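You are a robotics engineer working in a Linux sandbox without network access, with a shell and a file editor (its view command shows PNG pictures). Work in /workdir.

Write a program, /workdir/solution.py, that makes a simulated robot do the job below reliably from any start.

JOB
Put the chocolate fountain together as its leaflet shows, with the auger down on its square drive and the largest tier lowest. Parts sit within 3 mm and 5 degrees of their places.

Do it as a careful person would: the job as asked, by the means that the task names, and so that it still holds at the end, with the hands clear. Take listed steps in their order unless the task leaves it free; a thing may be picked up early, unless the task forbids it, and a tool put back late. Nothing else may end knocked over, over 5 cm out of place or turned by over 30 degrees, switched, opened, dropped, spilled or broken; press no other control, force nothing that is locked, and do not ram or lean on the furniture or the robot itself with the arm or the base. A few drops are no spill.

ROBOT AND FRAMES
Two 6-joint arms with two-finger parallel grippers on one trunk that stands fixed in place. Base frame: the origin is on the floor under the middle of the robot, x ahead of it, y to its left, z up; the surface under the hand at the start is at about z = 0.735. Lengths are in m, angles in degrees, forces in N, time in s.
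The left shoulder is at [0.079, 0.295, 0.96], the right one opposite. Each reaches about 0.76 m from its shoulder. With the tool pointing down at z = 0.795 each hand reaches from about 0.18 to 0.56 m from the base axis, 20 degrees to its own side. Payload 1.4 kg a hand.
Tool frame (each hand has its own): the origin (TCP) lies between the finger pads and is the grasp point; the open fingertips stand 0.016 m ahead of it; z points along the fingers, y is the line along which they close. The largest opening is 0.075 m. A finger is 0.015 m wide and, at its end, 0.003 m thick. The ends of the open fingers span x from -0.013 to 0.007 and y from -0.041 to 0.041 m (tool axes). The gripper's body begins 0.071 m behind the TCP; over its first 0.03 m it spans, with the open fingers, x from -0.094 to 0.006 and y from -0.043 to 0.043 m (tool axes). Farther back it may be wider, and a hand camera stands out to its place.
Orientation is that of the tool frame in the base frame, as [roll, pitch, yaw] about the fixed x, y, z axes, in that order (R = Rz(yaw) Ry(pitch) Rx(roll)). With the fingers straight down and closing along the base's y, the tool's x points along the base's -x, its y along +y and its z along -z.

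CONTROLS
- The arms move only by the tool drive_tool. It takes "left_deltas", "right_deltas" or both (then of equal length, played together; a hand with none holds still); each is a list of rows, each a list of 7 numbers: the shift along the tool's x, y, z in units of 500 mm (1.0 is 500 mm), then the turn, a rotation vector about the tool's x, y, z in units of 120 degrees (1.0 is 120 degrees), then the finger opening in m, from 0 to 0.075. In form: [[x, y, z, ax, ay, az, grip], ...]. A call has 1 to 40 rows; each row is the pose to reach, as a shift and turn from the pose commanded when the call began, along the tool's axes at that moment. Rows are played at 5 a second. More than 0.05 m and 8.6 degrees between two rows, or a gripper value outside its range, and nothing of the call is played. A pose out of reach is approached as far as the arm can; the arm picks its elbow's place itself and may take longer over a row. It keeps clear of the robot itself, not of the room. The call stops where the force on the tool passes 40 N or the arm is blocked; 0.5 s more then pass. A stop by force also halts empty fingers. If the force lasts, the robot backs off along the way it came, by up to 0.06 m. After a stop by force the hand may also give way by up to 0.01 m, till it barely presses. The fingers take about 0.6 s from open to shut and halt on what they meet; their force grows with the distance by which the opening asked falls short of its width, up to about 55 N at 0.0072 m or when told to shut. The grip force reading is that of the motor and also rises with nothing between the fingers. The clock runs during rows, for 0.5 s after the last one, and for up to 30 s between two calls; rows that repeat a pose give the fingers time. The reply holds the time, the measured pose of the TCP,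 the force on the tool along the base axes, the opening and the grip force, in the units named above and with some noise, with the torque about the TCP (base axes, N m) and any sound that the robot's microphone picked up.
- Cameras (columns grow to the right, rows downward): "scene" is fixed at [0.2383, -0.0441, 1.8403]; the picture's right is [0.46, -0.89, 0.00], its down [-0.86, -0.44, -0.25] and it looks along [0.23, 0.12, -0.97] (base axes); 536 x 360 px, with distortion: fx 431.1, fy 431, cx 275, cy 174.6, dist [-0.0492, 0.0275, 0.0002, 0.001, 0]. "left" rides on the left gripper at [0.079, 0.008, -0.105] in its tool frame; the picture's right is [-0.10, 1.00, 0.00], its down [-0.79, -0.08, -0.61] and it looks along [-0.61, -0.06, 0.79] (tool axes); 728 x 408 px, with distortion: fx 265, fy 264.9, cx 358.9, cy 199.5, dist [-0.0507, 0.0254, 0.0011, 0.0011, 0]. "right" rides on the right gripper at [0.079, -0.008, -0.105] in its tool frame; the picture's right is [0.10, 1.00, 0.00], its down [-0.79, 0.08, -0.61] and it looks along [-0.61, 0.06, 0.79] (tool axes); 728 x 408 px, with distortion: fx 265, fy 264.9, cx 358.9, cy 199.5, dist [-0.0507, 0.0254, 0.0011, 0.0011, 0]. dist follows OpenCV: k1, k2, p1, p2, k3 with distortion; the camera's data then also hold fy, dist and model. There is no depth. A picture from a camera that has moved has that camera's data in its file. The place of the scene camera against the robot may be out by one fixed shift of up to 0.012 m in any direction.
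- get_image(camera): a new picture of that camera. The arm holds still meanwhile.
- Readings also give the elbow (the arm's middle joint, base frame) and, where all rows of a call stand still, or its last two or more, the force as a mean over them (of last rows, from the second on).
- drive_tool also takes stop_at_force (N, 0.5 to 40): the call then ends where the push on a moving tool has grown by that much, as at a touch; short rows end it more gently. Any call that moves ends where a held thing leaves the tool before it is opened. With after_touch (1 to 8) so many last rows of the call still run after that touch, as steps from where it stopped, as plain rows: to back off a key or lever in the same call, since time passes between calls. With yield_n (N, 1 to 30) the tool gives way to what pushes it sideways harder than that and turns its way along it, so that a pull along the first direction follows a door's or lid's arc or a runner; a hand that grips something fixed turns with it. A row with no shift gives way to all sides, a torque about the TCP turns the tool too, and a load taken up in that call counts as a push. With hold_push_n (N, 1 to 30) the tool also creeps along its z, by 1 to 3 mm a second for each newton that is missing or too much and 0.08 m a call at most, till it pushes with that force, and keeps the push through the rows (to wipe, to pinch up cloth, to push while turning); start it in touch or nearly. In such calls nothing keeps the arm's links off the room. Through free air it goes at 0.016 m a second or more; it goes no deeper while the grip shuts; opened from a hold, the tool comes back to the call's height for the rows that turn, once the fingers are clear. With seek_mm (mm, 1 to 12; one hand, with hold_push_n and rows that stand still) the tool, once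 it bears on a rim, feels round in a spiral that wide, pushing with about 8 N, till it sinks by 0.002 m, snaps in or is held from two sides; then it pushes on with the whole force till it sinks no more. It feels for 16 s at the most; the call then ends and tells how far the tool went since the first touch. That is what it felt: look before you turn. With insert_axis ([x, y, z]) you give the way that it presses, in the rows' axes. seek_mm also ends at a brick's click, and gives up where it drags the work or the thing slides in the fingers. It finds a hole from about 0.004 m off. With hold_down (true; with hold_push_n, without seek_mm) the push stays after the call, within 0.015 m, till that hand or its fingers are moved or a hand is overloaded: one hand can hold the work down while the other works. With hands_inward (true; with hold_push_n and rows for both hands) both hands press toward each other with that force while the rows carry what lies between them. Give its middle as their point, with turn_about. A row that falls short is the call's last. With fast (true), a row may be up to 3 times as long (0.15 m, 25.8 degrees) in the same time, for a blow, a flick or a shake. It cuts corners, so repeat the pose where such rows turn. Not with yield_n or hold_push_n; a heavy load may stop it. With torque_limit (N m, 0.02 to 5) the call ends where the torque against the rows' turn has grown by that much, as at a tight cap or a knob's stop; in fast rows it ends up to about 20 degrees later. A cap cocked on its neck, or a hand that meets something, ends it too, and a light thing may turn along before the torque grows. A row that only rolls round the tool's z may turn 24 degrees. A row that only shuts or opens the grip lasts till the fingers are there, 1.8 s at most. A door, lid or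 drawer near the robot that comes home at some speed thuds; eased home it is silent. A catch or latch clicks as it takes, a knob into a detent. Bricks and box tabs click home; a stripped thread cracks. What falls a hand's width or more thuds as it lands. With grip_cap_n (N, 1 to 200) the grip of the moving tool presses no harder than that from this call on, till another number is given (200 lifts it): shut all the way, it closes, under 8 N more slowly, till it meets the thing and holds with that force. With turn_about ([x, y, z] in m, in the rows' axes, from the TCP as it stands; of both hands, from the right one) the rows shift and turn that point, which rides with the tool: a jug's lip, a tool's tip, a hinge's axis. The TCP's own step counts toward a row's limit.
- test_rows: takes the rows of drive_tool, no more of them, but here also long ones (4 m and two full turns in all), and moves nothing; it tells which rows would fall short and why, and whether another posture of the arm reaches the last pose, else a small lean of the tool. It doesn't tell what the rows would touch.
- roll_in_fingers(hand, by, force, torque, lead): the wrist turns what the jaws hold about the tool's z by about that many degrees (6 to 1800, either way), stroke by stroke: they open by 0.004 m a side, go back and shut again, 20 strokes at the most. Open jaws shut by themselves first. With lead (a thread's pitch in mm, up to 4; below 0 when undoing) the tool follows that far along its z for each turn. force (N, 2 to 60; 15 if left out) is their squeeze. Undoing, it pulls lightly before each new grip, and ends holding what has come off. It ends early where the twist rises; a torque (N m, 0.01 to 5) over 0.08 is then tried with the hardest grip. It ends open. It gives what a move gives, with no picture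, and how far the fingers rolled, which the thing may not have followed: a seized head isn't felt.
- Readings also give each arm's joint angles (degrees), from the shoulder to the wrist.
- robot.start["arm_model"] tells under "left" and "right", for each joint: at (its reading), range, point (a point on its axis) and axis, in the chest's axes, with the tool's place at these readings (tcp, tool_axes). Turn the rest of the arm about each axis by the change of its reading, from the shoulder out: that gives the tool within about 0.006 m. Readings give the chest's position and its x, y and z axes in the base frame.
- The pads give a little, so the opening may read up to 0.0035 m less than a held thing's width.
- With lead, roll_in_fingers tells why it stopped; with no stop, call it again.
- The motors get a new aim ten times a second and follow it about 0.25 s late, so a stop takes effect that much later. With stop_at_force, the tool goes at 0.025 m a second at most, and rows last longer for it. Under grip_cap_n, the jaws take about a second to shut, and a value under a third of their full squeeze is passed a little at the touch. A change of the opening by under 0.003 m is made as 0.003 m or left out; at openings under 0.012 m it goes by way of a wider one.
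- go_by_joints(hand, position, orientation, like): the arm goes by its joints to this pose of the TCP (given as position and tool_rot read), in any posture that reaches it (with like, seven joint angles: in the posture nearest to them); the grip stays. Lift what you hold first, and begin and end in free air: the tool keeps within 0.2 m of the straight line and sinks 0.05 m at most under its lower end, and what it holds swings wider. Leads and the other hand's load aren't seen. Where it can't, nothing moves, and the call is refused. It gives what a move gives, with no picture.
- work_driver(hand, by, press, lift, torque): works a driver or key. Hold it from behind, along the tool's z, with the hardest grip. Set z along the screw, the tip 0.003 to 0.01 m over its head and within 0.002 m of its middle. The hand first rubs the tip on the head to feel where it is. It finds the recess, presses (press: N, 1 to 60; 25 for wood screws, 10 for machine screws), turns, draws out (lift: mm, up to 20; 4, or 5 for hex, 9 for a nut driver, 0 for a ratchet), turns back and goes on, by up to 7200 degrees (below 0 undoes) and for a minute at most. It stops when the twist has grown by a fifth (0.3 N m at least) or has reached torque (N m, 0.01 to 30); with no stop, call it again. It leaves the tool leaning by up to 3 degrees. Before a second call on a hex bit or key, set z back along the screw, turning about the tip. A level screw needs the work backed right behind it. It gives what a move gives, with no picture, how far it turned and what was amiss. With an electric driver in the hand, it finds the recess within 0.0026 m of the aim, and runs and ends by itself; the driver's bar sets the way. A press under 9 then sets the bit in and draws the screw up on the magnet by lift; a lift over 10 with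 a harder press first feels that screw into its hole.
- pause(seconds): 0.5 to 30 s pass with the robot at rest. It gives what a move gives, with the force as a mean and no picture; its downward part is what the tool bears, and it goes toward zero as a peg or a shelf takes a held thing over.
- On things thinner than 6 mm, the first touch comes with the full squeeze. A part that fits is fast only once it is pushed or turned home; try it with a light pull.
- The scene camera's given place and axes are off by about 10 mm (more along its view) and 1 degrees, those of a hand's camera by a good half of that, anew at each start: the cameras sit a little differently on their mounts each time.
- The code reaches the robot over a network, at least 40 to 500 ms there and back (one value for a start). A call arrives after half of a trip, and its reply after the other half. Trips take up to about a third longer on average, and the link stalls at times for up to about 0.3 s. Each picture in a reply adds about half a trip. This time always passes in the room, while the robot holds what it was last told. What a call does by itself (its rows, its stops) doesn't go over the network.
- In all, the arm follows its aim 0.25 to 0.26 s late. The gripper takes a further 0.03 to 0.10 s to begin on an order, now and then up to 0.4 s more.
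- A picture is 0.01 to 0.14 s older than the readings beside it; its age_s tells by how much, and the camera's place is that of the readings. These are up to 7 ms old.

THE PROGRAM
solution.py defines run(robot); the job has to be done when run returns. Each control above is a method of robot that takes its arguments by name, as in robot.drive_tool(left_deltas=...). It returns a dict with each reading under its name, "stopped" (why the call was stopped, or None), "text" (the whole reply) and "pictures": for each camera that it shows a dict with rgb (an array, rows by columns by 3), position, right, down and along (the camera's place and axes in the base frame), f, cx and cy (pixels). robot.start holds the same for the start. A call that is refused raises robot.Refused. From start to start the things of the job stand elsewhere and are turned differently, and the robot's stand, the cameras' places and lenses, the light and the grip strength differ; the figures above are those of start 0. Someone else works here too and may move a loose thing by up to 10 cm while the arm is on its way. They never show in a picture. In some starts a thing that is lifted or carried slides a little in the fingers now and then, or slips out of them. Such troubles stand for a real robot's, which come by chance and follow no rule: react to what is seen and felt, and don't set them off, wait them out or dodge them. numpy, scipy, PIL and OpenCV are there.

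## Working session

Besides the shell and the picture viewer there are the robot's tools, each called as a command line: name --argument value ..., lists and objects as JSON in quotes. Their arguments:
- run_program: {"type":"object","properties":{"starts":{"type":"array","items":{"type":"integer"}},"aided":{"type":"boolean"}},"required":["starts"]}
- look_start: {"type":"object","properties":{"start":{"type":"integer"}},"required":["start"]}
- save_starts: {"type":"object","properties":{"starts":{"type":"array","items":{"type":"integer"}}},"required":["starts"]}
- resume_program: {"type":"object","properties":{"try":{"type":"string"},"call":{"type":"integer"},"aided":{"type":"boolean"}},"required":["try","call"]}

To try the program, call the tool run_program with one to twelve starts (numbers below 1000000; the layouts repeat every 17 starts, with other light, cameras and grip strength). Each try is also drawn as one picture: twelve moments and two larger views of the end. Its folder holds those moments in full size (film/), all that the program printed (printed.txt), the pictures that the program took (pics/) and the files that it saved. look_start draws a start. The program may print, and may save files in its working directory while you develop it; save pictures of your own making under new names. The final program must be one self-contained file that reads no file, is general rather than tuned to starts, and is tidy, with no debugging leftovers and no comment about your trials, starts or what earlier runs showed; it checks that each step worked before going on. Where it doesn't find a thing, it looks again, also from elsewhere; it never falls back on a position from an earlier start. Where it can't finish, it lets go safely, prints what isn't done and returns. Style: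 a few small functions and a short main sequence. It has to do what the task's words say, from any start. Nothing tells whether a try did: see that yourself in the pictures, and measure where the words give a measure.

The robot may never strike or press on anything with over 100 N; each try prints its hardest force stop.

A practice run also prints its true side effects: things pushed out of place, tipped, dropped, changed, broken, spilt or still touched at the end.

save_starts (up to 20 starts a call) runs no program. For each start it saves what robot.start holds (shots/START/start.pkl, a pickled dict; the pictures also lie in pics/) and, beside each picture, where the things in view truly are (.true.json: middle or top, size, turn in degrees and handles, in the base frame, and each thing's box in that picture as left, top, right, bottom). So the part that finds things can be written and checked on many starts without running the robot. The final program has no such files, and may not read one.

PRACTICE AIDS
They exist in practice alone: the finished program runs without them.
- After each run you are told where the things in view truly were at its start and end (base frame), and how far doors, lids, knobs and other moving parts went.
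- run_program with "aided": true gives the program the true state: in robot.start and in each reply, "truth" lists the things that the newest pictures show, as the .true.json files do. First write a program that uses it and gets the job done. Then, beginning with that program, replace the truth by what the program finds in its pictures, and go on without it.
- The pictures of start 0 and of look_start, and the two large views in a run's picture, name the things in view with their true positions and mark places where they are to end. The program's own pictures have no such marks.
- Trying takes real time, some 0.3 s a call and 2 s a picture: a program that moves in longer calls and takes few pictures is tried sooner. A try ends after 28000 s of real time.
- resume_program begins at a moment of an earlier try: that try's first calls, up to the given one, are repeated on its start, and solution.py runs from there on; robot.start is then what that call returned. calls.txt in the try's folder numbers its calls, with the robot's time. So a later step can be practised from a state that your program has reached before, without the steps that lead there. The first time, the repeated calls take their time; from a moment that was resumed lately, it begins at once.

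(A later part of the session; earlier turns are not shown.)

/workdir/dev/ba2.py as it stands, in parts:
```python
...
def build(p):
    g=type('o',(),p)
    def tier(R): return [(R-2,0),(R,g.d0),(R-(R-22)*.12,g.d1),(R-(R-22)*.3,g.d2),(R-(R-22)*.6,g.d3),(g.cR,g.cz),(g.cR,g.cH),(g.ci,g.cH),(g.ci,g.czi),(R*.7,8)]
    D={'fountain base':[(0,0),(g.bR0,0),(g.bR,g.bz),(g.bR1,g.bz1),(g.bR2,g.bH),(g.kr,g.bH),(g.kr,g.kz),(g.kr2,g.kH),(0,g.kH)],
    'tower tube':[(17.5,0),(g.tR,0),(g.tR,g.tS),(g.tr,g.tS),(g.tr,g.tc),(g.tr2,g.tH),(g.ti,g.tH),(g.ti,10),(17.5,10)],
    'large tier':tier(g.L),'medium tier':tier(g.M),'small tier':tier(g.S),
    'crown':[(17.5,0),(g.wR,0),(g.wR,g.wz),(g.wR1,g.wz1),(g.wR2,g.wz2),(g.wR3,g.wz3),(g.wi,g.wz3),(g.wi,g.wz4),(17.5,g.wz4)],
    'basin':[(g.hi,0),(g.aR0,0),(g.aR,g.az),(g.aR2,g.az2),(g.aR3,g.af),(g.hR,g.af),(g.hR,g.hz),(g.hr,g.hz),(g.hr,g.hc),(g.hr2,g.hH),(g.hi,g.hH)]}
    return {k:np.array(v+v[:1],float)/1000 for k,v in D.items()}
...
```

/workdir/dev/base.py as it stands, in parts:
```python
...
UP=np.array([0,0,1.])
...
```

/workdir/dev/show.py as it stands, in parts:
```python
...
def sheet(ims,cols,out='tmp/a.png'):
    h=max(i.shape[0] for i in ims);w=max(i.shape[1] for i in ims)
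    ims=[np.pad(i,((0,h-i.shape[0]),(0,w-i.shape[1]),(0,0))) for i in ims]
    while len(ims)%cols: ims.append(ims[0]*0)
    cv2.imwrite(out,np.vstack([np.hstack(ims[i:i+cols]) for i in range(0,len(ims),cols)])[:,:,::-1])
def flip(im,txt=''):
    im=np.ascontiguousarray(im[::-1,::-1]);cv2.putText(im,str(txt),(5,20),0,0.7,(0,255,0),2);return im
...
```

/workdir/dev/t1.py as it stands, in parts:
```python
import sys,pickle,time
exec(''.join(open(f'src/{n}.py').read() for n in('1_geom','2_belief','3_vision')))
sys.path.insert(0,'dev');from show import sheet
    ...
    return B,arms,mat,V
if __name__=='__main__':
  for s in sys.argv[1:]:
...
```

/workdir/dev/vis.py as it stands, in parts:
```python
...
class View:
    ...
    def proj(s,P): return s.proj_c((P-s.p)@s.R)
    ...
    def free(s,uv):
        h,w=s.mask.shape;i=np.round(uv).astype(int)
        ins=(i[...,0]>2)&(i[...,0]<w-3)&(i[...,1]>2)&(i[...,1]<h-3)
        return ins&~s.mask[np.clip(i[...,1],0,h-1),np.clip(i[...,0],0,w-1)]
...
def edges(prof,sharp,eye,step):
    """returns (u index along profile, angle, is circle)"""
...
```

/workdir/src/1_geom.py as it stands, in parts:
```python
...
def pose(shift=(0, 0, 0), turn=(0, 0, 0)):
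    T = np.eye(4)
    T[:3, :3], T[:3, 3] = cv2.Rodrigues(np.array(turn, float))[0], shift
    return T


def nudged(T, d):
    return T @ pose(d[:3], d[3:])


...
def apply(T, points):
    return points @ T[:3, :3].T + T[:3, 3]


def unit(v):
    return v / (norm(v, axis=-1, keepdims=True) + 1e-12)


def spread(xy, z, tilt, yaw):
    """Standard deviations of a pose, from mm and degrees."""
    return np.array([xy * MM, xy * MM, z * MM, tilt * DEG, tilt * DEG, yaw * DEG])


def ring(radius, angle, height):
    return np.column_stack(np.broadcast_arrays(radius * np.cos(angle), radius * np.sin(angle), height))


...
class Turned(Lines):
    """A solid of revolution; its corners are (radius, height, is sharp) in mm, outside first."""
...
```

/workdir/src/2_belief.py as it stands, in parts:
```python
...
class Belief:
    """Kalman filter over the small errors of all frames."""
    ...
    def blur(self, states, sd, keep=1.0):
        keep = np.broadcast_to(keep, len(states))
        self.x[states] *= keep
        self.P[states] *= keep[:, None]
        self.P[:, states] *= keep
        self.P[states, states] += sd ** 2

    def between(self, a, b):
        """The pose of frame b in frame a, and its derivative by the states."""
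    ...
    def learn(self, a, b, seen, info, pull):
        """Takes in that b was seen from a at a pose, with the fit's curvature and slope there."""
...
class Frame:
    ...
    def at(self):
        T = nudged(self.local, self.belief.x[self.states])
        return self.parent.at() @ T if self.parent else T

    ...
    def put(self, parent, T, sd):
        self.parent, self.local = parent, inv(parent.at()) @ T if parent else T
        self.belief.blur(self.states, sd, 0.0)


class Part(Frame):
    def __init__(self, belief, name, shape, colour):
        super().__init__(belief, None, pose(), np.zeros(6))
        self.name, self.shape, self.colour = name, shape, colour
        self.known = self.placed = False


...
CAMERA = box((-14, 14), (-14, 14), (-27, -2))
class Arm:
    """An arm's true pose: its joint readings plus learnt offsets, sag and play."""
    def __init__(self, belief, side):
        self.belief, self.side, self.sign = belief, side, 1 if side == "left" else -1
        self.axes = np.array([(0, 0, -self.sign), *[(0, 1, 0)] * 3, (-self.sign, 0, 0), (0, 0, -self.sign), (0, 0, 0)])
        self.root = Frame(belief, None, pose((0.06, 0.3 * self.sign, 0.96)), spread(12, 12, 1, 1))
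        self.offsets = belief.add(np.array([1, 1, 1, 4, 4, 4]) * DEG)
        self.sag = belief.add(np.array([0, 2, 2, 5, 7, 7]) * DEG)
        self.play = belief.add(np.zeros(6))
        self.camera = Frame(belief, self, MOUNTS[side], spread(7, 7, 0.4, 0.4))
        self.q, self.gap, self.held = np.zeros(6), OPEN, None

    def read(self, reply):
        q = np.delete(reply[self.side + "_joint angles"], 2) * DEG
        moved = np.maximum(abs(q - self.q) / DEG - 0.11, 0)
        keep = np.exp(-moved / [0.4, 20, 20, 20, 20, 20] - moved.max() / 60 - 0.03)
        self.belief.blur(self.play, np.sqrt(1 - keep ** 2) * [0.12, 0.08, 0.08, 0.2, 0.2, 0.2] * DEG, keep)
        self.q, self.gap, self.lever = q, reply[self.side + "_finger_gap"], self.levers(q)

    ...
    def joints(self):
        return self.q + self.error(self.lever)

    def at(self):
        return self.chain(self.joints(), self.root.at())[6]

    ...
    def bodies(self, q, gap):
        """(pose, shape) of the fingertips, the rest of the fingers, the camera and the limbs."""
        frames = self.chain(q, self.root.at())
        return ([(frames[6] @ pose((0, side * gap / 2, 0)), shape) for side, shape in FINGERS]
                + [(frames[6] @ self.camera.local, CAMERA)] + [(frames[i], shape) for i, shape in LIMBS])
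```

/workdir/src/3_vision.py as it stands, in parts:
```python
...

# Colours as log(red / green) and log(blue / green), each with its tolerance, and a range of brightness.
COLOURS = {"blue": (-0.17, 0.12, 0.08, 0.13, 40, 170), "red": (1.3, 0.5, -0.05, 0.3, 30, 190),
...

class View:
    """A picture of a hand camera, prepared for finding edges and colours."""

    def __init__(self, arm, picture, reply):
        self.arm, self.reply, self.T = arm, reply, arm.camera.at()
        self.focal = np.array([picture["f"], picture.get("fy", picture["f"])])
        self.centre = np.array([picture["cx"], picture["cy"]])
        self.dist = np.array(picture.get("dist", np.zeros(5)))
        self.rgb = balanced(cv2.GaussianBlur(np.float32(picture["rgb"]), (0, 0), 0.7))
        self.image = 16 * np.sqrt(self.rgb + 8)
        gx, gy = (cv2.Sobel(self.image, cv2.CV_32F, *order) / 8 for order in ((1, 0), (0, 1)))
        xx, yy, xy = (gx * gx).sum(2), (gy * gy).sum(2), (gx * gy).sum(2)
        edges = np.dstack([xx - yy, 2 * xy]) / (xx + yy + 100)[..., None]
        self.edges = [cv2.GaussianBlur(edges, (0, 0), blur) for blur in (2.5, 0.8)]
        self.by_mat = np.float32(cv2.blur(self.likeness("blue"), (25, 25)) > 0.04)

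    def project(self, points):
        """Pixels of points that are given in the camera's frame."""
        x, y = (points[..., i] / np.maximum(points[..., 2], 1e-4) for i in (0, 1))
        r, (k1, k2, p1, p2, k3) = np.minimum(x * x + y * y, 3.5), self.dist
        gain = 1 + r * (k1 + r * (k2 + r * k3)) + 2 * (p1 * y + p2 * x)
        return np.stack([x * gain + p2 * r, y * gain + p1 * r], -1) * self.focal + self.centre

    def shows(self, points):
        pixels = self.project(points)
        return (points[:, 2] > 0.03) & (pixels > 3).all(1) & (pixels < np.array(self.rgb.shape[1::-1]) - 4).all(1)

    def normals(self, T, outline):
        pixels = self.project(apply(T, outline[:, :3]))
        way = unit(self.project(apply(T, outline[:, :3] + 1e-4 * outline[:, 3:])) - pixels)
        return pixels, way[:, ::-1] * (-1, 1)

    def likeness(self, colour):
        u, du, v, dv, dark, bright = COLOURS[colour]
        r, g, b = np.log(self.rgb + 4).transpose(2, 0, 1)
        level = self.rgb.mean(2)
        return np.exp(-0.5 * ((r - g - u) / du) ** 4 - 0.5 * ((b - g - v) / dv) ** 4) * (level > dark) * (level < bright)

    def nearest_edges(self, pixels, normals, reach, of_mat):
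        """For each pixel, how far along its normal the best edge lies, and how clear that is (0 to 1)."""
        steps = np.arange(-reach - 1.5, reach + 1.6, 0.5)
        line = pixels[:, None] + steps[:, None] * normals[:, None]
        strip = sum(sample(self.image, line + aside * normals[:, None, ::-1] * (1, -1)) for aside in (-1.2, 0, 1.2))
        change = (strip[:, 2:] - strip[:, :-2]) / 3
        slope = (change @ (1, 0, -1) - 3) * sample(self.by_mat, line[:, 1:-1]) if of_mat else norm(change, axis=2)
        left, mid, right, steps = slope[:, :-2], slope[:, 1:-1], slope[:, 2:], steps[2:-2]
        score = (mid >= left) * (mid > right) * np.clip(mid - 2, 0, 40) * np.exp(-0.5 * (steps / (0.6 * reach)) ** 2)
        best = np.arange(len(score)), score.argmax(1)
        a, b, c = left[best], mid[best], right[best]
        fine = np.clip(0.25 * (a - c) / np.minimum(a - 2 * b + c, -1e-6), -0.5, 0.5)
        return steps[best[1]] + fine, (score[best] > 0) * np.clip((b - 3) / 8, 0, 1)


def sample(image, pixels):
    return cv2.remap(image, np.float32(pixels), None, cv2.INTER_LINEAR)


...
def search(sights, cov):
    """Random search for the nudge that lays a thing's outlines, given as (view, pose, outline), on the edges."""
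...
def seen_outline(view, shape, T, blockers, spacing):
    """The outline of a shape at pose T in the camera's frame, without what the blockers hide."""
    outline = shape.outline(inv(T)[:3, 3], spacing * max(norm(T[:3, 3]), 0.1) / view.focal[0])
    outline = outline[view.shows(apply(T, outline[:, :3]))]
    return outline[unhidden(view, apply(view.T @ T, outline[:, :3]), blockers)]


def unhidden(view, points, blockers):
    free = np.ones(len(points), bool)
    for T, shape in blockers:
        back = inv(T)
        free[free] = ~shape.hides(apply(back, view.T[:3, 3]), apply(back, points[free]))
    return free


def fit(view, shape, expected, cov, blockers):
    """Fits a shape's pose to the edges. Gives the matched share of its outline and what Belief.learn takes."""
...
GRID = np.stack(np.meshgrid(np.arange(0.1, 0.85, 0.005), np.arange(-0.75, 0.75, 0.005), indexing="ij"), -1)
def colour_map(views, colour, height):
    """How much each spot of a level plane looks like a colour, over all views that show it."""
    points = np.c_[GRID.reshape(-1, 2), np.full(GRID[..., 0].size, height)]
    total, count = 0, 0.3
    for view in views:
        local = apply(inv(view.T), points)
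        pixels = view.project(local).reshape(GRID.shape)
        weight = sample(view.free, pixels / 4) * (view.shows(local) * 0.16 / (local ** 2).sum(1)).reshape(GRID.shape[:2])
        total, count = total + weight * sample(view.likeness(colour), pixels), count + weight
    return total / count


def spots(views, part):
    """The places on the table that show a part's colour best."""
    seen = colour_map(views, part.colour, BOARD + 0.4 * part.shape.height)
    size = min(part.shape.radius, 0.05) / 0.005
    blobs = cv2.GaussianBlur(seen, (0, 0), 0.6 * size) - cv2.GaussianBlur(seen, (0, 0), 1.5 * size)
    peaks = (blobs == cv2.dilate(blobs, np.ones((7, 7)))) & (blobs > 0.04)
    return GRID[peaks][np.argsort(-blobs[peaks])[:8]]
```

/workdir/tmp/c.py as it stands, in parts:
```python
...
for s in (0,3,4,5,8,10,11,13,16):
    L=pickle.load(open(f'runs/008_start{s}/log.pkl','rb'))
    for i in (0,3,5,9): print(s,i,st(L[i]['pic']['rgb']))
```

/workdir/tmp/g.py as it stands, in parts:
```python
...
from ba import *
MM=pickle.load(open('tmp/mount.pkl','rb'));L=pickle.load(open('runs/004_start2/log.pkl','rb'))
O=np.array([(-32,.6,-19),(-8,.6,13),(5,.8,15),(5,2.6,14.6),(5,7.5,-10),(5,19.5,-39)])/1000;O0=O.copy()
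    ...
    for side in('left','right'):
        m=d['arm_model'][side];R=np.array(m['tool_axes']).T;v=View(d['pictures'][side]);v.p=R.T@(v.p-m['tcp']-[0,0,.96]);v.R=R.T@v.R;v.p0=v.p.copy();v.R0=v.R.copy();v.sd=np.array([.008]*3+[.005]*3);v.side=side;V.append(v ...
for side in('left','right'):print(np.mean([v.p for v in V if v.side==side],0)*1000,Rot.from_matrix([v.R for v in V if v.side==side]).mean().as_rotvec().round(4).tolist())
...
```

View /workdir/tmp/a.png

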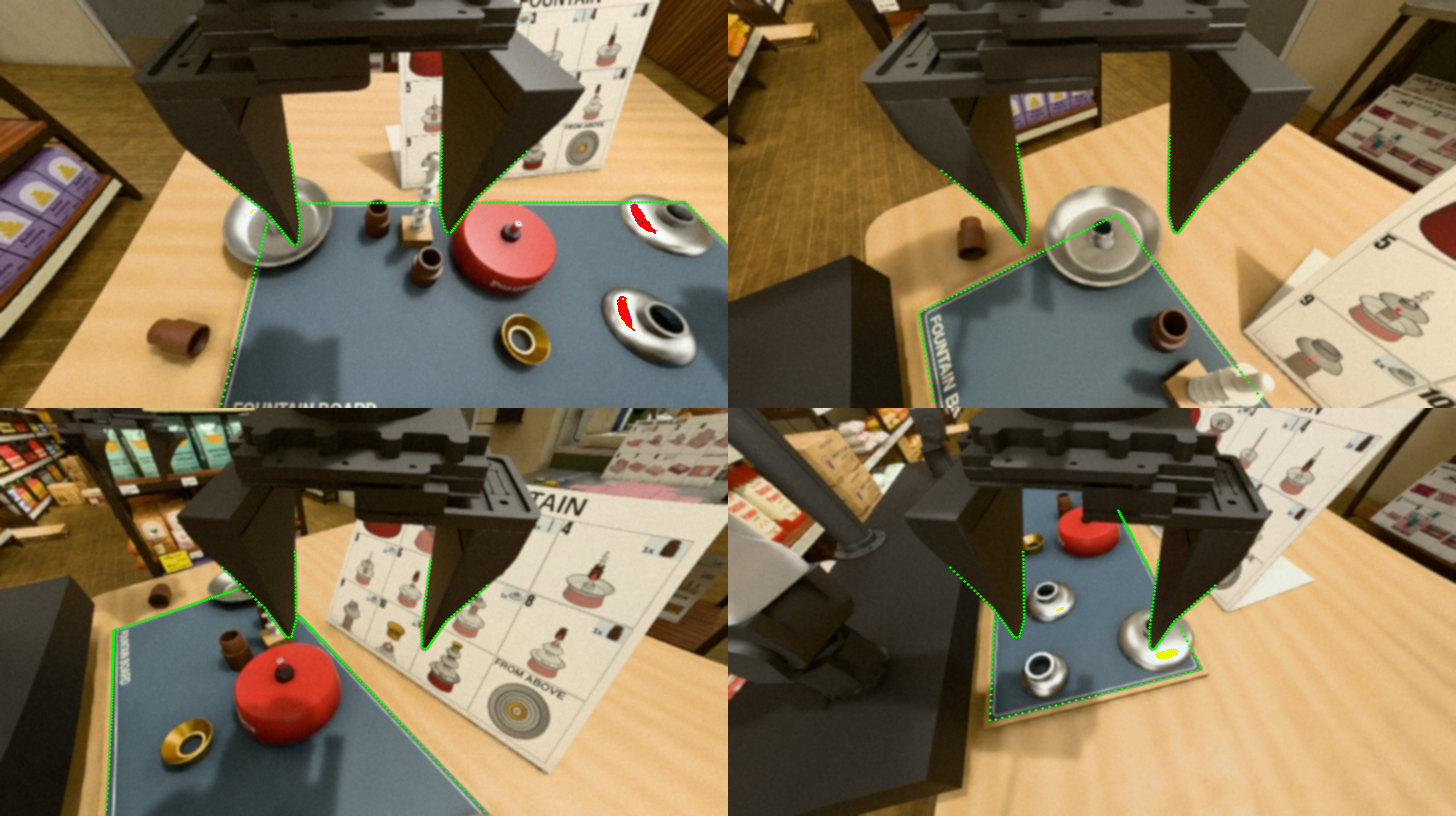

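```bash
cd /workdir; cat > src/4_world.py <<'E'
# ---------------------------------------------------------------- the robot and its table

# The parts in the leaflet's order, each with the height of its foot in the finished fountain.
STACK = [("base", BASE, "red", 0), ("basin", BASIN, "steel", 50), ("auger", AUGER, "steel", 62),
         ("lower tube", TUBE, "brown", 72), ("large tier", LARGE, "steel", 90), ("middle tube", TUBE, "brown", 122),
         ("medium tier", MEDIUM, "steel", 140), ("upper tube", TUBE, "brown", 172),
         ("small tier", SMALL, "steel", 190), ("crown", CROWN, "gold", 222)]
HOLDER = pose((0.09, 0.125, 0)), box((-21, 21), (-21, 21), (0, 24))


class World:
    """The robot, what is believed about it and the parts, and the looks that correct this."""

    def __init__(self, robot):
        self.robot, self.belief = robot, Belief()
        self.arms = [Arm(self.belief, side) for side in ("left", "right")]
        self.mat = Part(self.belief, "mat", MAT_EDGE, "blue", 0)
        self.parts = [Part(self.belief, *row) for row in STACK]
        self.base, self.basin, self.auger = self.parts[:3]
        self.read(robot.start)

    def read(self, reply):
        self.reply = reply
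        for arm in self.arms:
            arm.read(reply)

    def known(self):
        return [part for part in self.parts if part.known]

    def hands(self, view):
        """The robot's bodies that may stand in a picture."""
        return [body for arm in self.arms for body in arm.bodies(arm.joints(), arm.gap)
                if arm is not view.arm or body[1] is not CAMERA]

    def things(self, but=None):
        return [(self.mat.at() @ HOLDER[0], HOLDER[1])] + [(p.at(), p.shape) for p in self.known() if p is not but]

    def snap(self, arm):
        view = View(arm, self.robot.get_image(camera=arm.side)["pictures"][arm.side], self.reply)
        view.hands = self.hands(view)
        view.free = unhidden(view, apply(view.T, 0.4 * view.rays()), view.hands).astype("f").reshape(len(view.rgb[::4]), -1)
        return view

    def measure(self, view, frame, shape, need=0.45):
        """Fits a shape in a picture and learns from it if enough of its outline matches. Gives that share."""
        camera = view.arm.camera
        expected, H = self.belief.between(camera, frame)
        blockers = [] if shape is OPEN_FINGERS else view.hands + self.things(frame)
        share, result = fit(view, shape, expected, H @ self.belief.P @ H.T, blockers)
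        if share and share > need:
            self.belief.learn(camera, frame, *result)
            view.T, view.hands = camera.at(), self.hands(view)
        return share

    def study(self, view):
        """Learns from all that a picture shows, and notes for each part how well it matched."""
        self.read(view.reply)
        view.T, view.hands = view.arm.camera.at(), self.hands(view)
        view.match = {self.mat: self.measure(view, self.mat, MAT_EDGE, 0.35)}
        for part in self.known():
            if norm(part.at()[:3, 3] - view.T[:3, 3]) < 0.55:
                view.match[part] = self.measure(view, part, part.shape)
        return view

    def look(self, arm):
        return self.study(self.snap(arm))

    def calibrate(self, views):
        """Finds the mat, and the errors of the arms and cameras from the mat's and the fingers' outlines."""
        size = tuple(int(2 * half / 0.005) for half in MAT[::-1])
        blue = cv2.blur(colour_map(views, "blue", BOARD), size, borderType=cv2.BORDER_CONSTANT)
        middle = GRID.reshape(-1, 2)[cv2.GaussianBlur(blue, (0, 0), 6).argmax()]
        self.mat.put(None, pose((*middle, BOARD)), spread(30, 0, 0, 2))
        doubts = self.belief.P
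        for _ in range(2):
            self.belief.P = doubts.copy()
            for view in views:
                self.measure(view, view.arm, OPEN_FINGERS)
                self.study(view)

    def on_board(self, point, margin=0.0):
        return (abs(apply(inv(self.mat.at()), point))[:2] < MAT + 0.008 - margin).all()

    def guesses(self, views, part):
        """Poses in which a part may be, judged by colour alone."""
        if part.shape is AUGER:
            yield self.mat.at() @ HOLDER[0]
            return
        for x, y in spots(views, part):
            ground = BOARD if self.on_board(np.array([x, y, BOARD])) else TABLE
            yield pose((x, y, ground))
            if part.shape is TUBE:
                for heading in np.arange(0, 360, 30) * DEG:
                    yield pose((x, y, ground + 0.02), UP * heading) @ pose((-0.03, 0, 0), (0, np.pi / 2, 0))

    def judge(self, views, shape, guess):
        """The best pose near a guess, and how well the pictures' edges agree with it."""
        sights = [(view, inv(view.T) @ guess) for view in sorted(views, key=lambda v: norm(v.T[:3, 3] - guess[:3, 3]))]
        sights = [(view, T, seen_outline(view, shape, T, view.hands + self.things(), 4))
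                  for view, T in sights if view.shows(T[None, :3, 3])]
        sights = [(view, T, line[::1 + len(line) // 70]) for view, T, line in sights if len(line) > 25][:4]
        if not sights:
            return 0, guess
        flat = guess[2, 2] > 0.9 and self.on_board(guess[:3, 3], 0.025)
        nudge, score = search(sights, np.diag((spread(10, 1, 1, 0) if flat else spread(8, 6, 7, 0)) ** 2))
        return score, nudged(guess, nudge)

    def find(self, views):
        """Looks for the parts that aren't known in the given pictures."""
        missing = {part.shape: part for part in self.parts if not part.known}
        found = [(*self.judge(views, shape, guess), shape)
                 for shape, part in missing.items() for guess in self.guesses(views, part)]
        self.found = found
        for score, T, shape in sorted(found, key=lambda f: -f[0]):
            part = next((p for p in self.parts if p.shape is shape and not p.known), None)
            taken = any(norm(middle(T, shape) - middle(p.at(), p.shape)) < max(shape.radius, p.shape.radius, 0.03)
                        for p in self.known())
            if part and score > 0.25 and not taken:
                self.rest(part, T)

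    def rest(self, part, T):
        """Notes that a part rests near a pose: flat on the board, or else leaning or lying."""
        part.known = True
        if T[2, 2] > np.cos(8 * DEG) and self.on_board(T[:3, 3], 0.015):
            part.put(None, pose((*T[:2, 3], BOARD), UP * np.arctan2(T[1, 0], T[0, 0])), spread(3, 0.2, 0.3, 1))
        else:
            part.put(None, T, spread(3, 3, 4, 1))


def middle(T, shape):
    return apply(T, UP * shape.height / 2)


E
python3 - <<'E'
s=open('src/2_belief.py').read()
s=s.replace('def __init__(self, belief, name, shape, colour):','def __init__(self, belief, name, shape, colour, level):').replace('self.name, self.shape, self.colour = name, shape, colour','self.name, self.shape, self.colour, self.level = name, shape, colour, level * MM')
s=s.replace('pose((0.06, 0.3 * self.sign, 0.96)), spread(12, 12, 1, 1))','pose((0.06, 0.3 * self.sign, 0.96)), spread(10, 10, 1.2, 1))')
open('src/2_belief.py','w').write(s)
s=open('src/3_vision.py').read()
s=s.replace('''    def shows(''','''    def rays(self):
        """The directions of every fourth pixel."""
        pixels = np.mgrid[:self.rgb.shape[0]:4, :self.rgb.shape[1]:4][::-1].reshape(2, -1).T
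        flat = cv2.undistortPoints(((pixels - self.centre) / self.focal)[:, None].copy(), np.eye(3), self.dist)[:, 0]
        return unit(np.c_[flat, np.ones(len(flat))])

    def shows(''')
open('src/3_vision.py','w').write(s)
E
cat > dev/dbg.py <<'E'
np.set_printoptions(precision=2,suppress=True,linewidth=200)
def draw(w,view,k=1,txt=''):
    im=cv2.resize(np.uint8(view.rgb.clip(0,255)),None,fx=k,fy=k,interpolation=cv2.INTER_CUBIC)
    for p in [w.mat]+w.known():
        T=inv(view.T)@p.at();o=seen_outline(view,p.shape,T,view.hands+w.things(p),4);m=getattr(view,'match',{}).get(p)
        col=(0,160,255) if m is None else (0,255,0) if m>0.45 else (255,0,255)
        for u in view.project(apply(T,o[:,:3])): cv2.circle(im,tuple(np.round(((u+.5)*k-.5)*16).astype(int)),10,col,-1,cv2.LINE_AA,4)
    im=np.ascontiguousarray(im[::-1,::-1]);cv2.putText(im,str(txt),(5,20),0,0.6,(0,255,255),2)
    return im
def truth_name(p): return {'base':'fountain base'}.get(p.name,'tower tube' if 'tube' in p.name else p.name)
E
cat > dev/t2.py <<'E'
import sys,pickle,time
exec(''.join(open(f'src/{n}.py').read() for n in('1_geom','2_belief','3_vision','4_world'))+open('dev/dbg.py').read())
sys.path.insert(0,'dev');from show import sheet
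class Fake:
    def __init__(s,L): s.start=L[0]['read']
    def get_image(s,camera): return {'pictures':{camera:s.e['pic']}}
def load(run,L=None):
    L=L or pickle.load(open(f'{run}/log.pkl','rb'));r=Fake(L);w=World(r);V=[]
    for e in L:
        r.e=e;w.read(e['read']);V.append(w.snap(w.arms[e['side']=='right']))
    t=time.time();w.calibrate(V);t1=time.time();w.find(V);t2=time.time()
    for _ in range(2):
        for v in V: w.study(v)
    print(run,'time %.1f %.1f %.1f'%(t1-t,t2-t1,time.time()-t2),'mat',np.array([v.match[w.mat] or 0 for v in V]))
    return L,w,V
if __name__=='__main__':
  for s in sys.argv[1:]:
    L,w,V=load(f'runs/008_start{s}')
    TR={(t['name'],tuple(t['centre'])):t for e in L for t in e['truth']}.values()
    pairs=[(p,min((t for t in TR if t['name']==truth_name(p)),key=lambda t:norm(t['centre']-middle(p.at(),p.shape)))) for p in w.known()]
    A=np.array([middle(p.at(),p.shape) for p,t in pairs]);Bq=np.array([t['centre'] for p,t in pairs]);d=Bq-A;m=np.median(d,0);m[2]=0;d-=m;c=np.cross(UP,A-A.mean(0));g=norm(d,axis=1)<0.02;d-=c*(c[g]*d[g]).sum()/(c[g]**2).sum();d[:,:2]-=np.median(d,0)[:2]
    for (p,t),e in zip(pairs,d):
        sc=sorted([(round(float(f[0]),2)) for f in w.found if f[2] is p.shape and norm(f[1][:3,3]-p.at()[:3,3])<0.02])[-1:]
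        al=max([0]+[f[0] for f in w.found if f[2] is p.shape and all(norm(f[1][:3,3]-q.at()[:3,3])>0.02 for q in w.known() if q.shape is p.shape)])
        print('  %-12s'%p.name,(e/MM).round(1),'tilt %.1f/%d'%(np.degrees(np.arccos(p.at()[2,2])),t['tilt']),sc,'%.2f'%al,''.join('.' if v.match.get(p) is None else str(min(9,int(v.match[p]*10))) for v in V))
    print('  missing',[p.name for p in w.parts if not p.known])
    sheet([draw(w,v) for v in V[0:10:3]],2)
E
export OMP_NUM_THREADS=1 OPENBLAS_NUM_THREADS=1; python3 dev/t2.py 3 13 16 0
```

```text
runs/008_start3 time 1.7 9.6 2.8 mat [0.76 0.84 0.66 0.87 0.77 0.89 1.   0.97 0.84 0.89]
  base         [-0.2 -0.1  8.5] tilt 0.1/0 [0.55] 0.00 98...898..
  basin        [ 0.  -0.6  0. ] tilt 0.1/0 [0.31] 0.15 7.768.....
  lower tube   [ 0.9 -0.9  0.3] tilt 87.3/90 [0.55] 0.31 6..88.....
  large tier   [ 0.3  0.7 -0. ] tilt 0.2/0 [0.42] 0.32 .....6.666
  middle tube  [-0.5  0.  -0. ] tilt 0.0/0 [0.53] 0.31 7...5.9...
  medium tier  [-0.2  0.1 -0. ] tilt 0.1/0 [0.56] 0.38 77...6...7
  upper tube   [-0.4  0.2  0. ] tilt 0.0/0 [0.49] 0.31 6.776.....
  small tier   [ 0.3  0.8 -0. ] tilt 0.0/0 [0.53] 0.50 .....5..67
  crown        [ 0.5 -1.2 -0.1] tilt 0.1/0 [0.66] 0.16 6....66...
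  missing ['auger']
runs/008_start13 time 1.5 9.5 3.2 mat [0.95 0.85 0.66 0.91 0.58 0.88 0.78 0.74 0.8  0.72]
  base         [-0.7  0.7  8.6] tilt 0.2/0 [0.51] 0.00 988..897..
  basin        [ 0.2 -1.2 -0. ] tilt 0.1/0 [0.41] 0.18 7.788.....
  lower tube   [ 0.  -0.1  0. ] tilt 0.0/0 [0.59] 0.29 8...788...
  large tier   [-0.1  0.  -0.1] tilt 0.1/0 [0.46] 0.29 .....8.767
  middle tube  [ 0.7  0.2 -0. ] tilt 0.1/0 [0.59] 0.29 79...88...
  medium tier  [-0.   0.2  0. ] tilt 0.1/0 [0.52] 0.42 .8...6..37
  upper tube   [-0.8 -0.1  0. ] tilt 0.1/0 [0.51] 0.29 9.786.8...
  small tier   [0.3 1.2 1.7] tilt 16.0/16 [0.38] 0.44 .....7..84
  crown        [ 0.2 -1.  -0.1] tilt 0.2/0 [0.64] 0.12 77...77...
  missing ['auger']
runs/008_start16 time 1.5 8.8 3.4 mat [0.97 0.91 0.8  0.99 0.92 0.93 0.95 0.88 0.93 0.93]
  base         [ 0.  -0.2  8.8] tilt 0.5/0 [0.68] 0.00 .8...89898
  basin        [ 0.3 -1.2 -0. ] tilt 0.1/0 [0.62] 0.18 88989.....
  auger        [-3.2  3.6 -0. ] tilt 0.1/0 [0.27] 0.00 .77...32..
  lower tube   [ 0.4  0.4 -0. ] tilt 0.1/0 [0.57] 0.39 .9...8..88
  large tier   [-0.2  0.2 -0.1] tilt 0.1/0 [0.52] 0.32 .....7.878
  middle tube  [-0.2 -0.9 -0. ] tilt 0.1/0 [0.56] 0.39 .88..989..
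  medium tier  [-0.   0.5 -0.1] tilt 0.1/0 [0.57] 0.51 .....7..77
  upper tube   [ 0.9 -0.6 -0.6] tilt 89.4/90 [0.48] 0.39 8..89.....
  missing ['small tier', 'crown']
runs/008_start0 time 2.1 13.9 3.8 mat [0.92 0.87 0.79 0.92 0.69 0.85 0.77 0.77 0.93 0.86]
  base         [-0.6  0.6  8.8] tilt 0.4/0 [0.48] 0.00 7898..77..
  basin        [ 0.  -1.1 -0. ] tilt 0.1/0 [] 0.39 ..879.....
  lower tube   [-0.1  0.   0. ] tilt 0.0/0 [0.56] 0.26 8..78.9...
  large tier   [ 0. -0. -0.] tilt 0.2/0 [0.49] 0.32 .....7.887
  middle tube  [-0.  -0.3  0.1] tilt 0.1/0 [0.5] 0.26 9.88......
  medium tier  [0.1 0.4 0. ] tilt 0.1/0 [0.53] 0.46 77...78...
  upper tube   [-0.1 -0.9 -0. ] tilt 0.0/0 [0.49] 0.26 9.8.8.....
  small tier   [ 0.5  0.4 -0.3] tilt 0.3/0 [0.52] 0.47 .....7..77
  missing ['auger', 'crown']
```

```bash
cd /workdir; cat > tmp/l.py <<'E'
exec(open('dev/t2.py').read().split("if __name__")[0])
ims=[]
for s,i in ((0,9),(16,5),(13,9),(3,0)):
    L=pickle.load(open(f'runs/008_start{s}/log.pkl','rb'));r=Fake(L);w=World(r);r.e=L[i];w.read(L[i]['read']);v=w.snap(w.arms[L[i]['side']=='right'])
    ims.append(np.uint8(v.rgb.clip(0,255))[::-1,::-1][100:])
    m=sum(v.likeness(c)[...,None]*k for c,k in(('blue',(0,0,160)),('red',(255,0,0)),('brown',(0,200,0)),('gold',(255,255,0)),('steel',(255,255,255))))
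    f=cv2.resize(v.free,(728,408))[...,None]
    ims.append(np.uint8(np.clip(m*f+(1-f)*(80,0,80),0,255))[::-1,::-1][100:])
sheet(ims,2)
E
export OMP_NUM_THREADS=1 OPENBLAS_NUM_THREADS=1; python3 tmp/l.py
```

```text
(no output)
```

View /workdir/tmp/a.png

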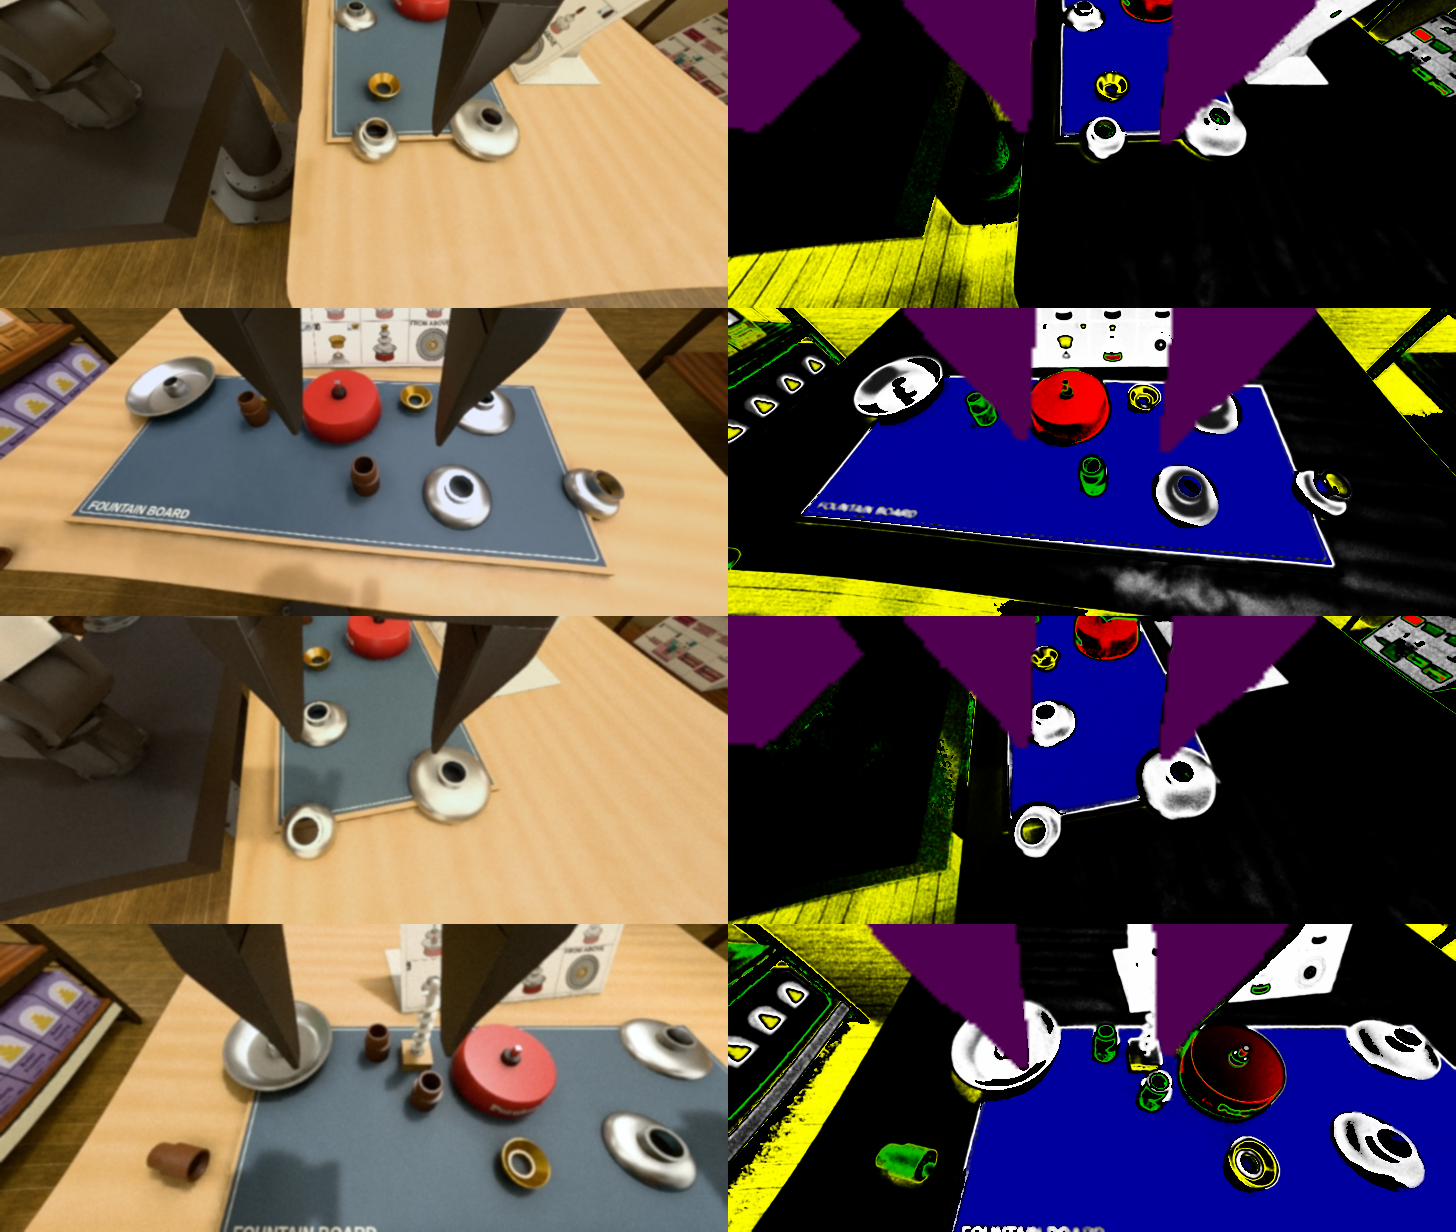

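```bash
cd /workdir; cat > tmp/au.py <<'E'
import pickle,sys,numpy as np,cv2
sys.path.insert(0,'dev');from show import *
from vis import View
import glob
out=[]
for run in ['runs/004_start2','runs/005_start2']+sorted(glob.glob('runs/008*')):
    L=pickle.load(open(run+'/log.pkl','rb'))
    for i,e in enumerate(L):
        for t in e['truth'] or []:
            if t['name']=='auger':
                v=View(e['pic']);c=np.array(t['centre']);d=np.linalg.norm(c-v.p);uv=v.proj(np.array([c-[0,0,.08],c+[0,0,.086]]))
                if v.free(uv).all(): out.append((round(d,3),run,i,uv.round().tolist()))
for o in sorted(out)[:12]:print(o)
ims=[]
for d,run,i,uv in sorted(out)[:8]:
    e=pickle.load(open(run+'/log.pkl','rb'))[i];c=np.mean(uv,0)
    im=cv2.getRectSubPix(e['pic']['rgb'],(130,290),tuple(c));ims.append(flip(cv2.resize(im,None,fx=2.2,fy=2.2,interpolation=cv2.INTER_CUBIC),i))
sheet(ims[:5],5)
E
python3 tmp/au.py
```

```text
(np.float64(0.22), 'runs/004_start2', 21, [[406.0, 113.0], [428.0, 315.0]])
(np.float64(0.232), 'runs/004_start2', 17, [[214.0, 151.0], [100.0, 353.0]])
(np.float64(0.251), 'runs/005_start2', 60, [[165.0, 155.0], [95.0, 393.0]])
(np.float64(0.253), 'runs/005_start2', 63, [[165.0, 154.0], [101.0, 388.0]])
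(np.float64(0.261), 'runs/004_start2', 20, [[389.0, 141.0], [407.0, 298.0]])
(np.float64(0.261), 'runs/005_start2', 61, [[158.0, 152.0], [151.0, 368.0]])
(np.float64(0.262), 'runs/004_start2', 22, [[390.0, 138.0], [407.0, 293.0]])
(np.float64(0.262), 'runs/005_start2', 59, [[207.0, 174.0], [104.0, 365.0]])
(np.float64(0.263), 'runs/005_start2', 62, [[144.0, 130.0], [168.0, 336.0]])
(np.float64(0.271), 'runs/008_start11', 1, [[417.0, 19.0], [455.0, 125.0]])
(np.float64(0.272), 'runs/005_start2', 39, [[260.0, 20.0], [217.0, 133.0]])
(np.float64(0.273), 'runs/005_start2', 44, [[431.0, 39.0], [475.0, 150.0]])
```

View /workdir/tmp/a.png

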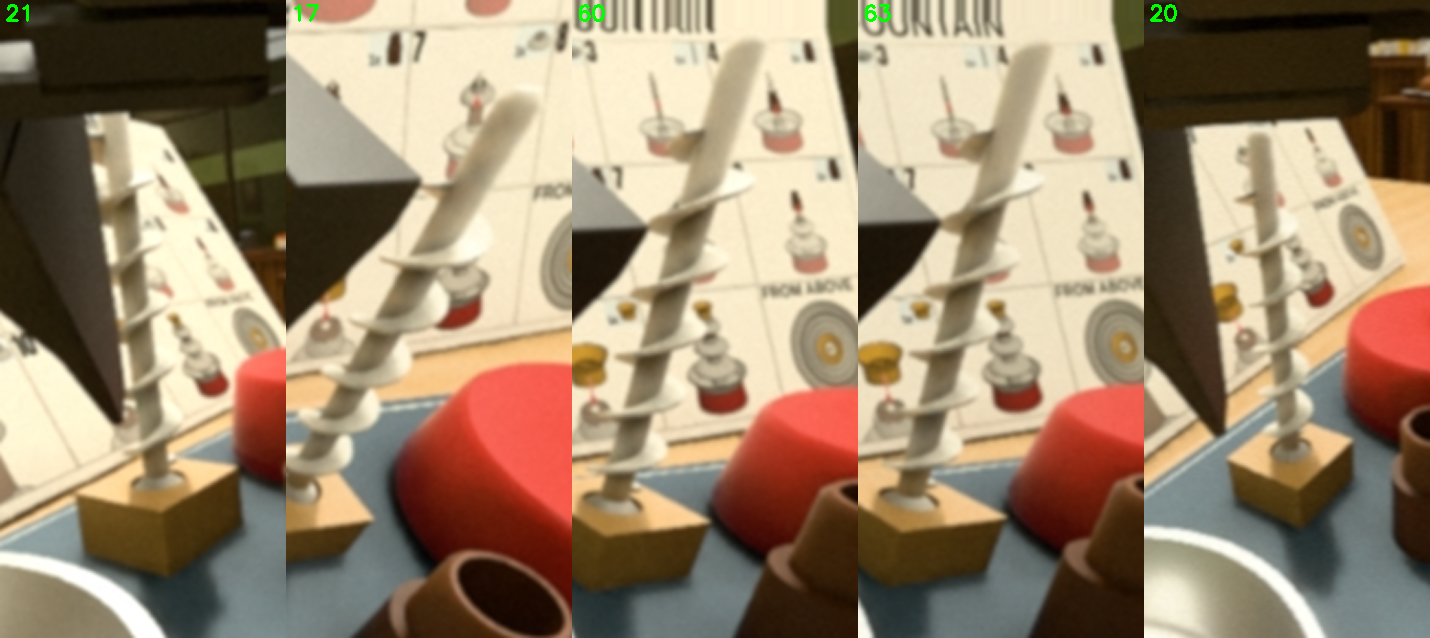

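```bash
cd /workdir; python3 - <<'E'
s=open('src/3_vision.py').read()
a=s.index('# Colours as');b=s.index('class View')
s=s[:a]+'''# Colours as ranges of log(red / green), log(blue / green) and brightness.
COLOURS = {"blue": [(-0.4, -0.06), (-0.04, 0.3), (15, 170)], "wood": [(0.09, 0.4), (-1.0, -0.2), (45, 999)],
           "red": [(0.6, 9), (-0.4, 0.4), (30, 999)], "brown": [(0.36, 1.0), (-0.9, -0.1), (8, 130)],
           "gold": [(0.05, 0.55), (-9, -0.45), (25, 999)], "steel": [(-0.1, 0.2), (-0.35, 0.15), (70, 999)]}


'''+s[b:]
a=s.index('    def likeness');b=s.index('    def nearest_edges')
s=s[:a]+'''    def coloured(self, colour):
        low, high = np.array(COLOURS[colour], float).T
        return cv2.inRange(self.tints, low, high) / np.float32(255)

'''+s[b:]
s=s.replace('''        self.by_mat = np.float32(cv2.blur(self.likeness("blue"), (25, 25)) > 0.04)
''','''        r, g, b = np.log(self.rgb + 4).transpose(2, 0, 1)
        self.tints = np.dstack([r - g, b - g, self.rgb.mean(2)])
        self.by_mat = np.float32(cv2.blur(self.coloured("blue"), (25, 25)) > 0.04)
        self.stands_out = 1
''')
s=s.replace('sample(view.likeness(colour), pixels)','sample(view.coloured(colour) * view.stands_out, pixels)')
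s=s.replace('''def spots(''','''def contrast(view, part, T):
    """How much more of a part's colour lies just inside its silhouette than just outside."""
    hull = cv2.convexHull(np.float32(view.project(apply(T, part.shape.cloud))))[:, 0]
    rings = hull.mean(0) + np.multiply.outer([0.6, 0.75, 0.9, 1.12, 1.2, 1.28], hull - hull.mean(0))
    free = sample(view.free, rings / 4).reshape(2, -1)
    seen = sample(view.coloured(part.colour) * view.stands_out, rings).reshape(2, -1)
    inside, outside = (seen * free).sum(1) / (free.sum(1) + 3)
    return inside - outside


def spots(''')
s=s.replace('[:8]]','[:10]]')
open('src/3_vision.py','w').write(s)
s=open('src/4_world.py').read()
s=s.replace('''    def judge(self, views, shape, guess):''','''    def judge(self, views, part, guess):''').replace('seen_outline(view, shape, T, view.hands + self.things(), 4)','seen_outline(view, part.shape, T, view.hands + self.things(), 4)')
s=s.replace('''        return score, nudged(guess, nudge)''','''        colour = np.mean([contrast(view, part, nudged(T, nudge)) for view, T, _ in sights])
        return score * np.sqrt(max(colour, 0)), nudged(guess, nudge)''')
s=s.replace('self.judge(views, shape, guess)','self.judge(views, part, guess)')
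s=s.replace('''        missing = {''','''        for view in views:
            T = inv(self.mat.at()) @ view.T
            rays = view.rays() @ T[:3, :3].T
            off_mat = (abs(T[:2, 3] + rays[:, :2] * T[2, 3] / np.maximum(-rays[:, 2:], 1e-3)) > MAT - 0.004).any(1)
            view.stands_out = 1 - view.coloured("wood") * cv2.resize(np.float32(off_mat).reshape(view.free.shape), view.rgb.shape[1::-1])
        missing = {''')
s=s.replace('score > 0.25','score > 0.2')
open('src/4_world.py','w').write(s)
E
cat > tmp/h.py <<'E'
exec(open('dev/t2.py').read().split("if __name__")[0])
L=pickle.load(open('runs/004_start2/log.pkl','rb'))
L,w,V=load('x',[e for e in L if e['read'][e['side']+'_finger_gap']>0.07])
print([p.name for p in w.parts if not p.known])
T0=w.mat.at()@HOLDER[0];w.auger.known=False
VV=[v for v in V if norm(v.T[:3,3]-T0[:3,3])<0.36 and v.shows(apply(inv(v.T)@T0,np.array([[0,0,.06]])))[0]];print(len(VV))
def mk(r,z0,p,rs):
    t=np.arange(0,5*2*np.pi,0.2);return Turned([(0,0,0),(rs,0,0),(rs,171,0),(rs-1,172,0),(0,172,0)],ring(r,t,z0+p*t/2/np.pi))
def sc(x):
    sh=mk(*x[:4]);tot=0;n=0
    for v in VV:
        T=inv(v.T)@T0@pose((x[4]*MM,x[5]*MM,0));o=seen_outline(v,sh,T,v.hands[:9] if v.arm.sign>0 else v.hands[10:],3)
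        if len(o)<10: continue
        u,nn=v.normals(T,o);tot+=(sample(v.edges[1],u[None])[0]*np.c_[nn[:,0]**2-nn[:,1]**2,2*nn[:,0]*nn[:,1]]).sum();n+=len(o)
    return tot/n
R=sorted([(sc((12,z,p,5,0,0)),z,p) for z in np.arange(22,44,2) for p in np.arange(19,25,1.)])[::-1];print(R[:3])
from scipy.optimize import minimize
x0=np.array([12,R[0][1],R[0][2],5,0,0.]);r=minimize(lambda x:-sc(x),x0,method='Nelder-Mead',options=dict(initial_simplex=np.vstack([x0,x0+np.diag([.5,1,.3,.3,.5,.5])]),maxfev=250));print(r.x,r.fun)
w.auger.shape=mk(*r.x[:4]);w.auger.known=True;w.auger.put(None,T0@pose((r.x[4]*MM,r.x[5]*MM,0)),np.zeros(6))
ims=[]
for v in sorted(VV,key=lambda v:norm(v.T[:3,3]-T0[:3,3]))[:5]:
    c=v.project(apply(inv(v.T)@T0,np.array([0,0,.09])));im=draw(w,v,2.5);ims.append(cv2.getRectSubPix(im,(280,620),tuple((np.array([728,408])-c)*2.5)))
sheet(ims,5)
E
export OMP_NUM_THREADS=1 OPENBLAS_NUM_THREADS=1; python3 tmp/h.py
```

```text
x time 3.0 9.7 5.9 mat [0.44 0.44 0.44 0.44 0.44 0.59 0.4  0.36 0.93 0.86 0.76 0.79 1.   1.   0.81 0.48 0.66 0.26 0.36 0.15 0.34 0.76 0.86]
['basin', 'auger', 'upper tube']
9
[(np.float64(0.28132882092219696), np.int64(34), np.float64(22.0)), (np.float64(0.2518241296227234), np.int64(36), np.float64(21.0)), (np.float64(0.24155689399105124), np.int64(32), np.float64(23.0))]
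[12.11 34.73 21.93  4.67  0.33  0.02] -0.30599503671472283
```

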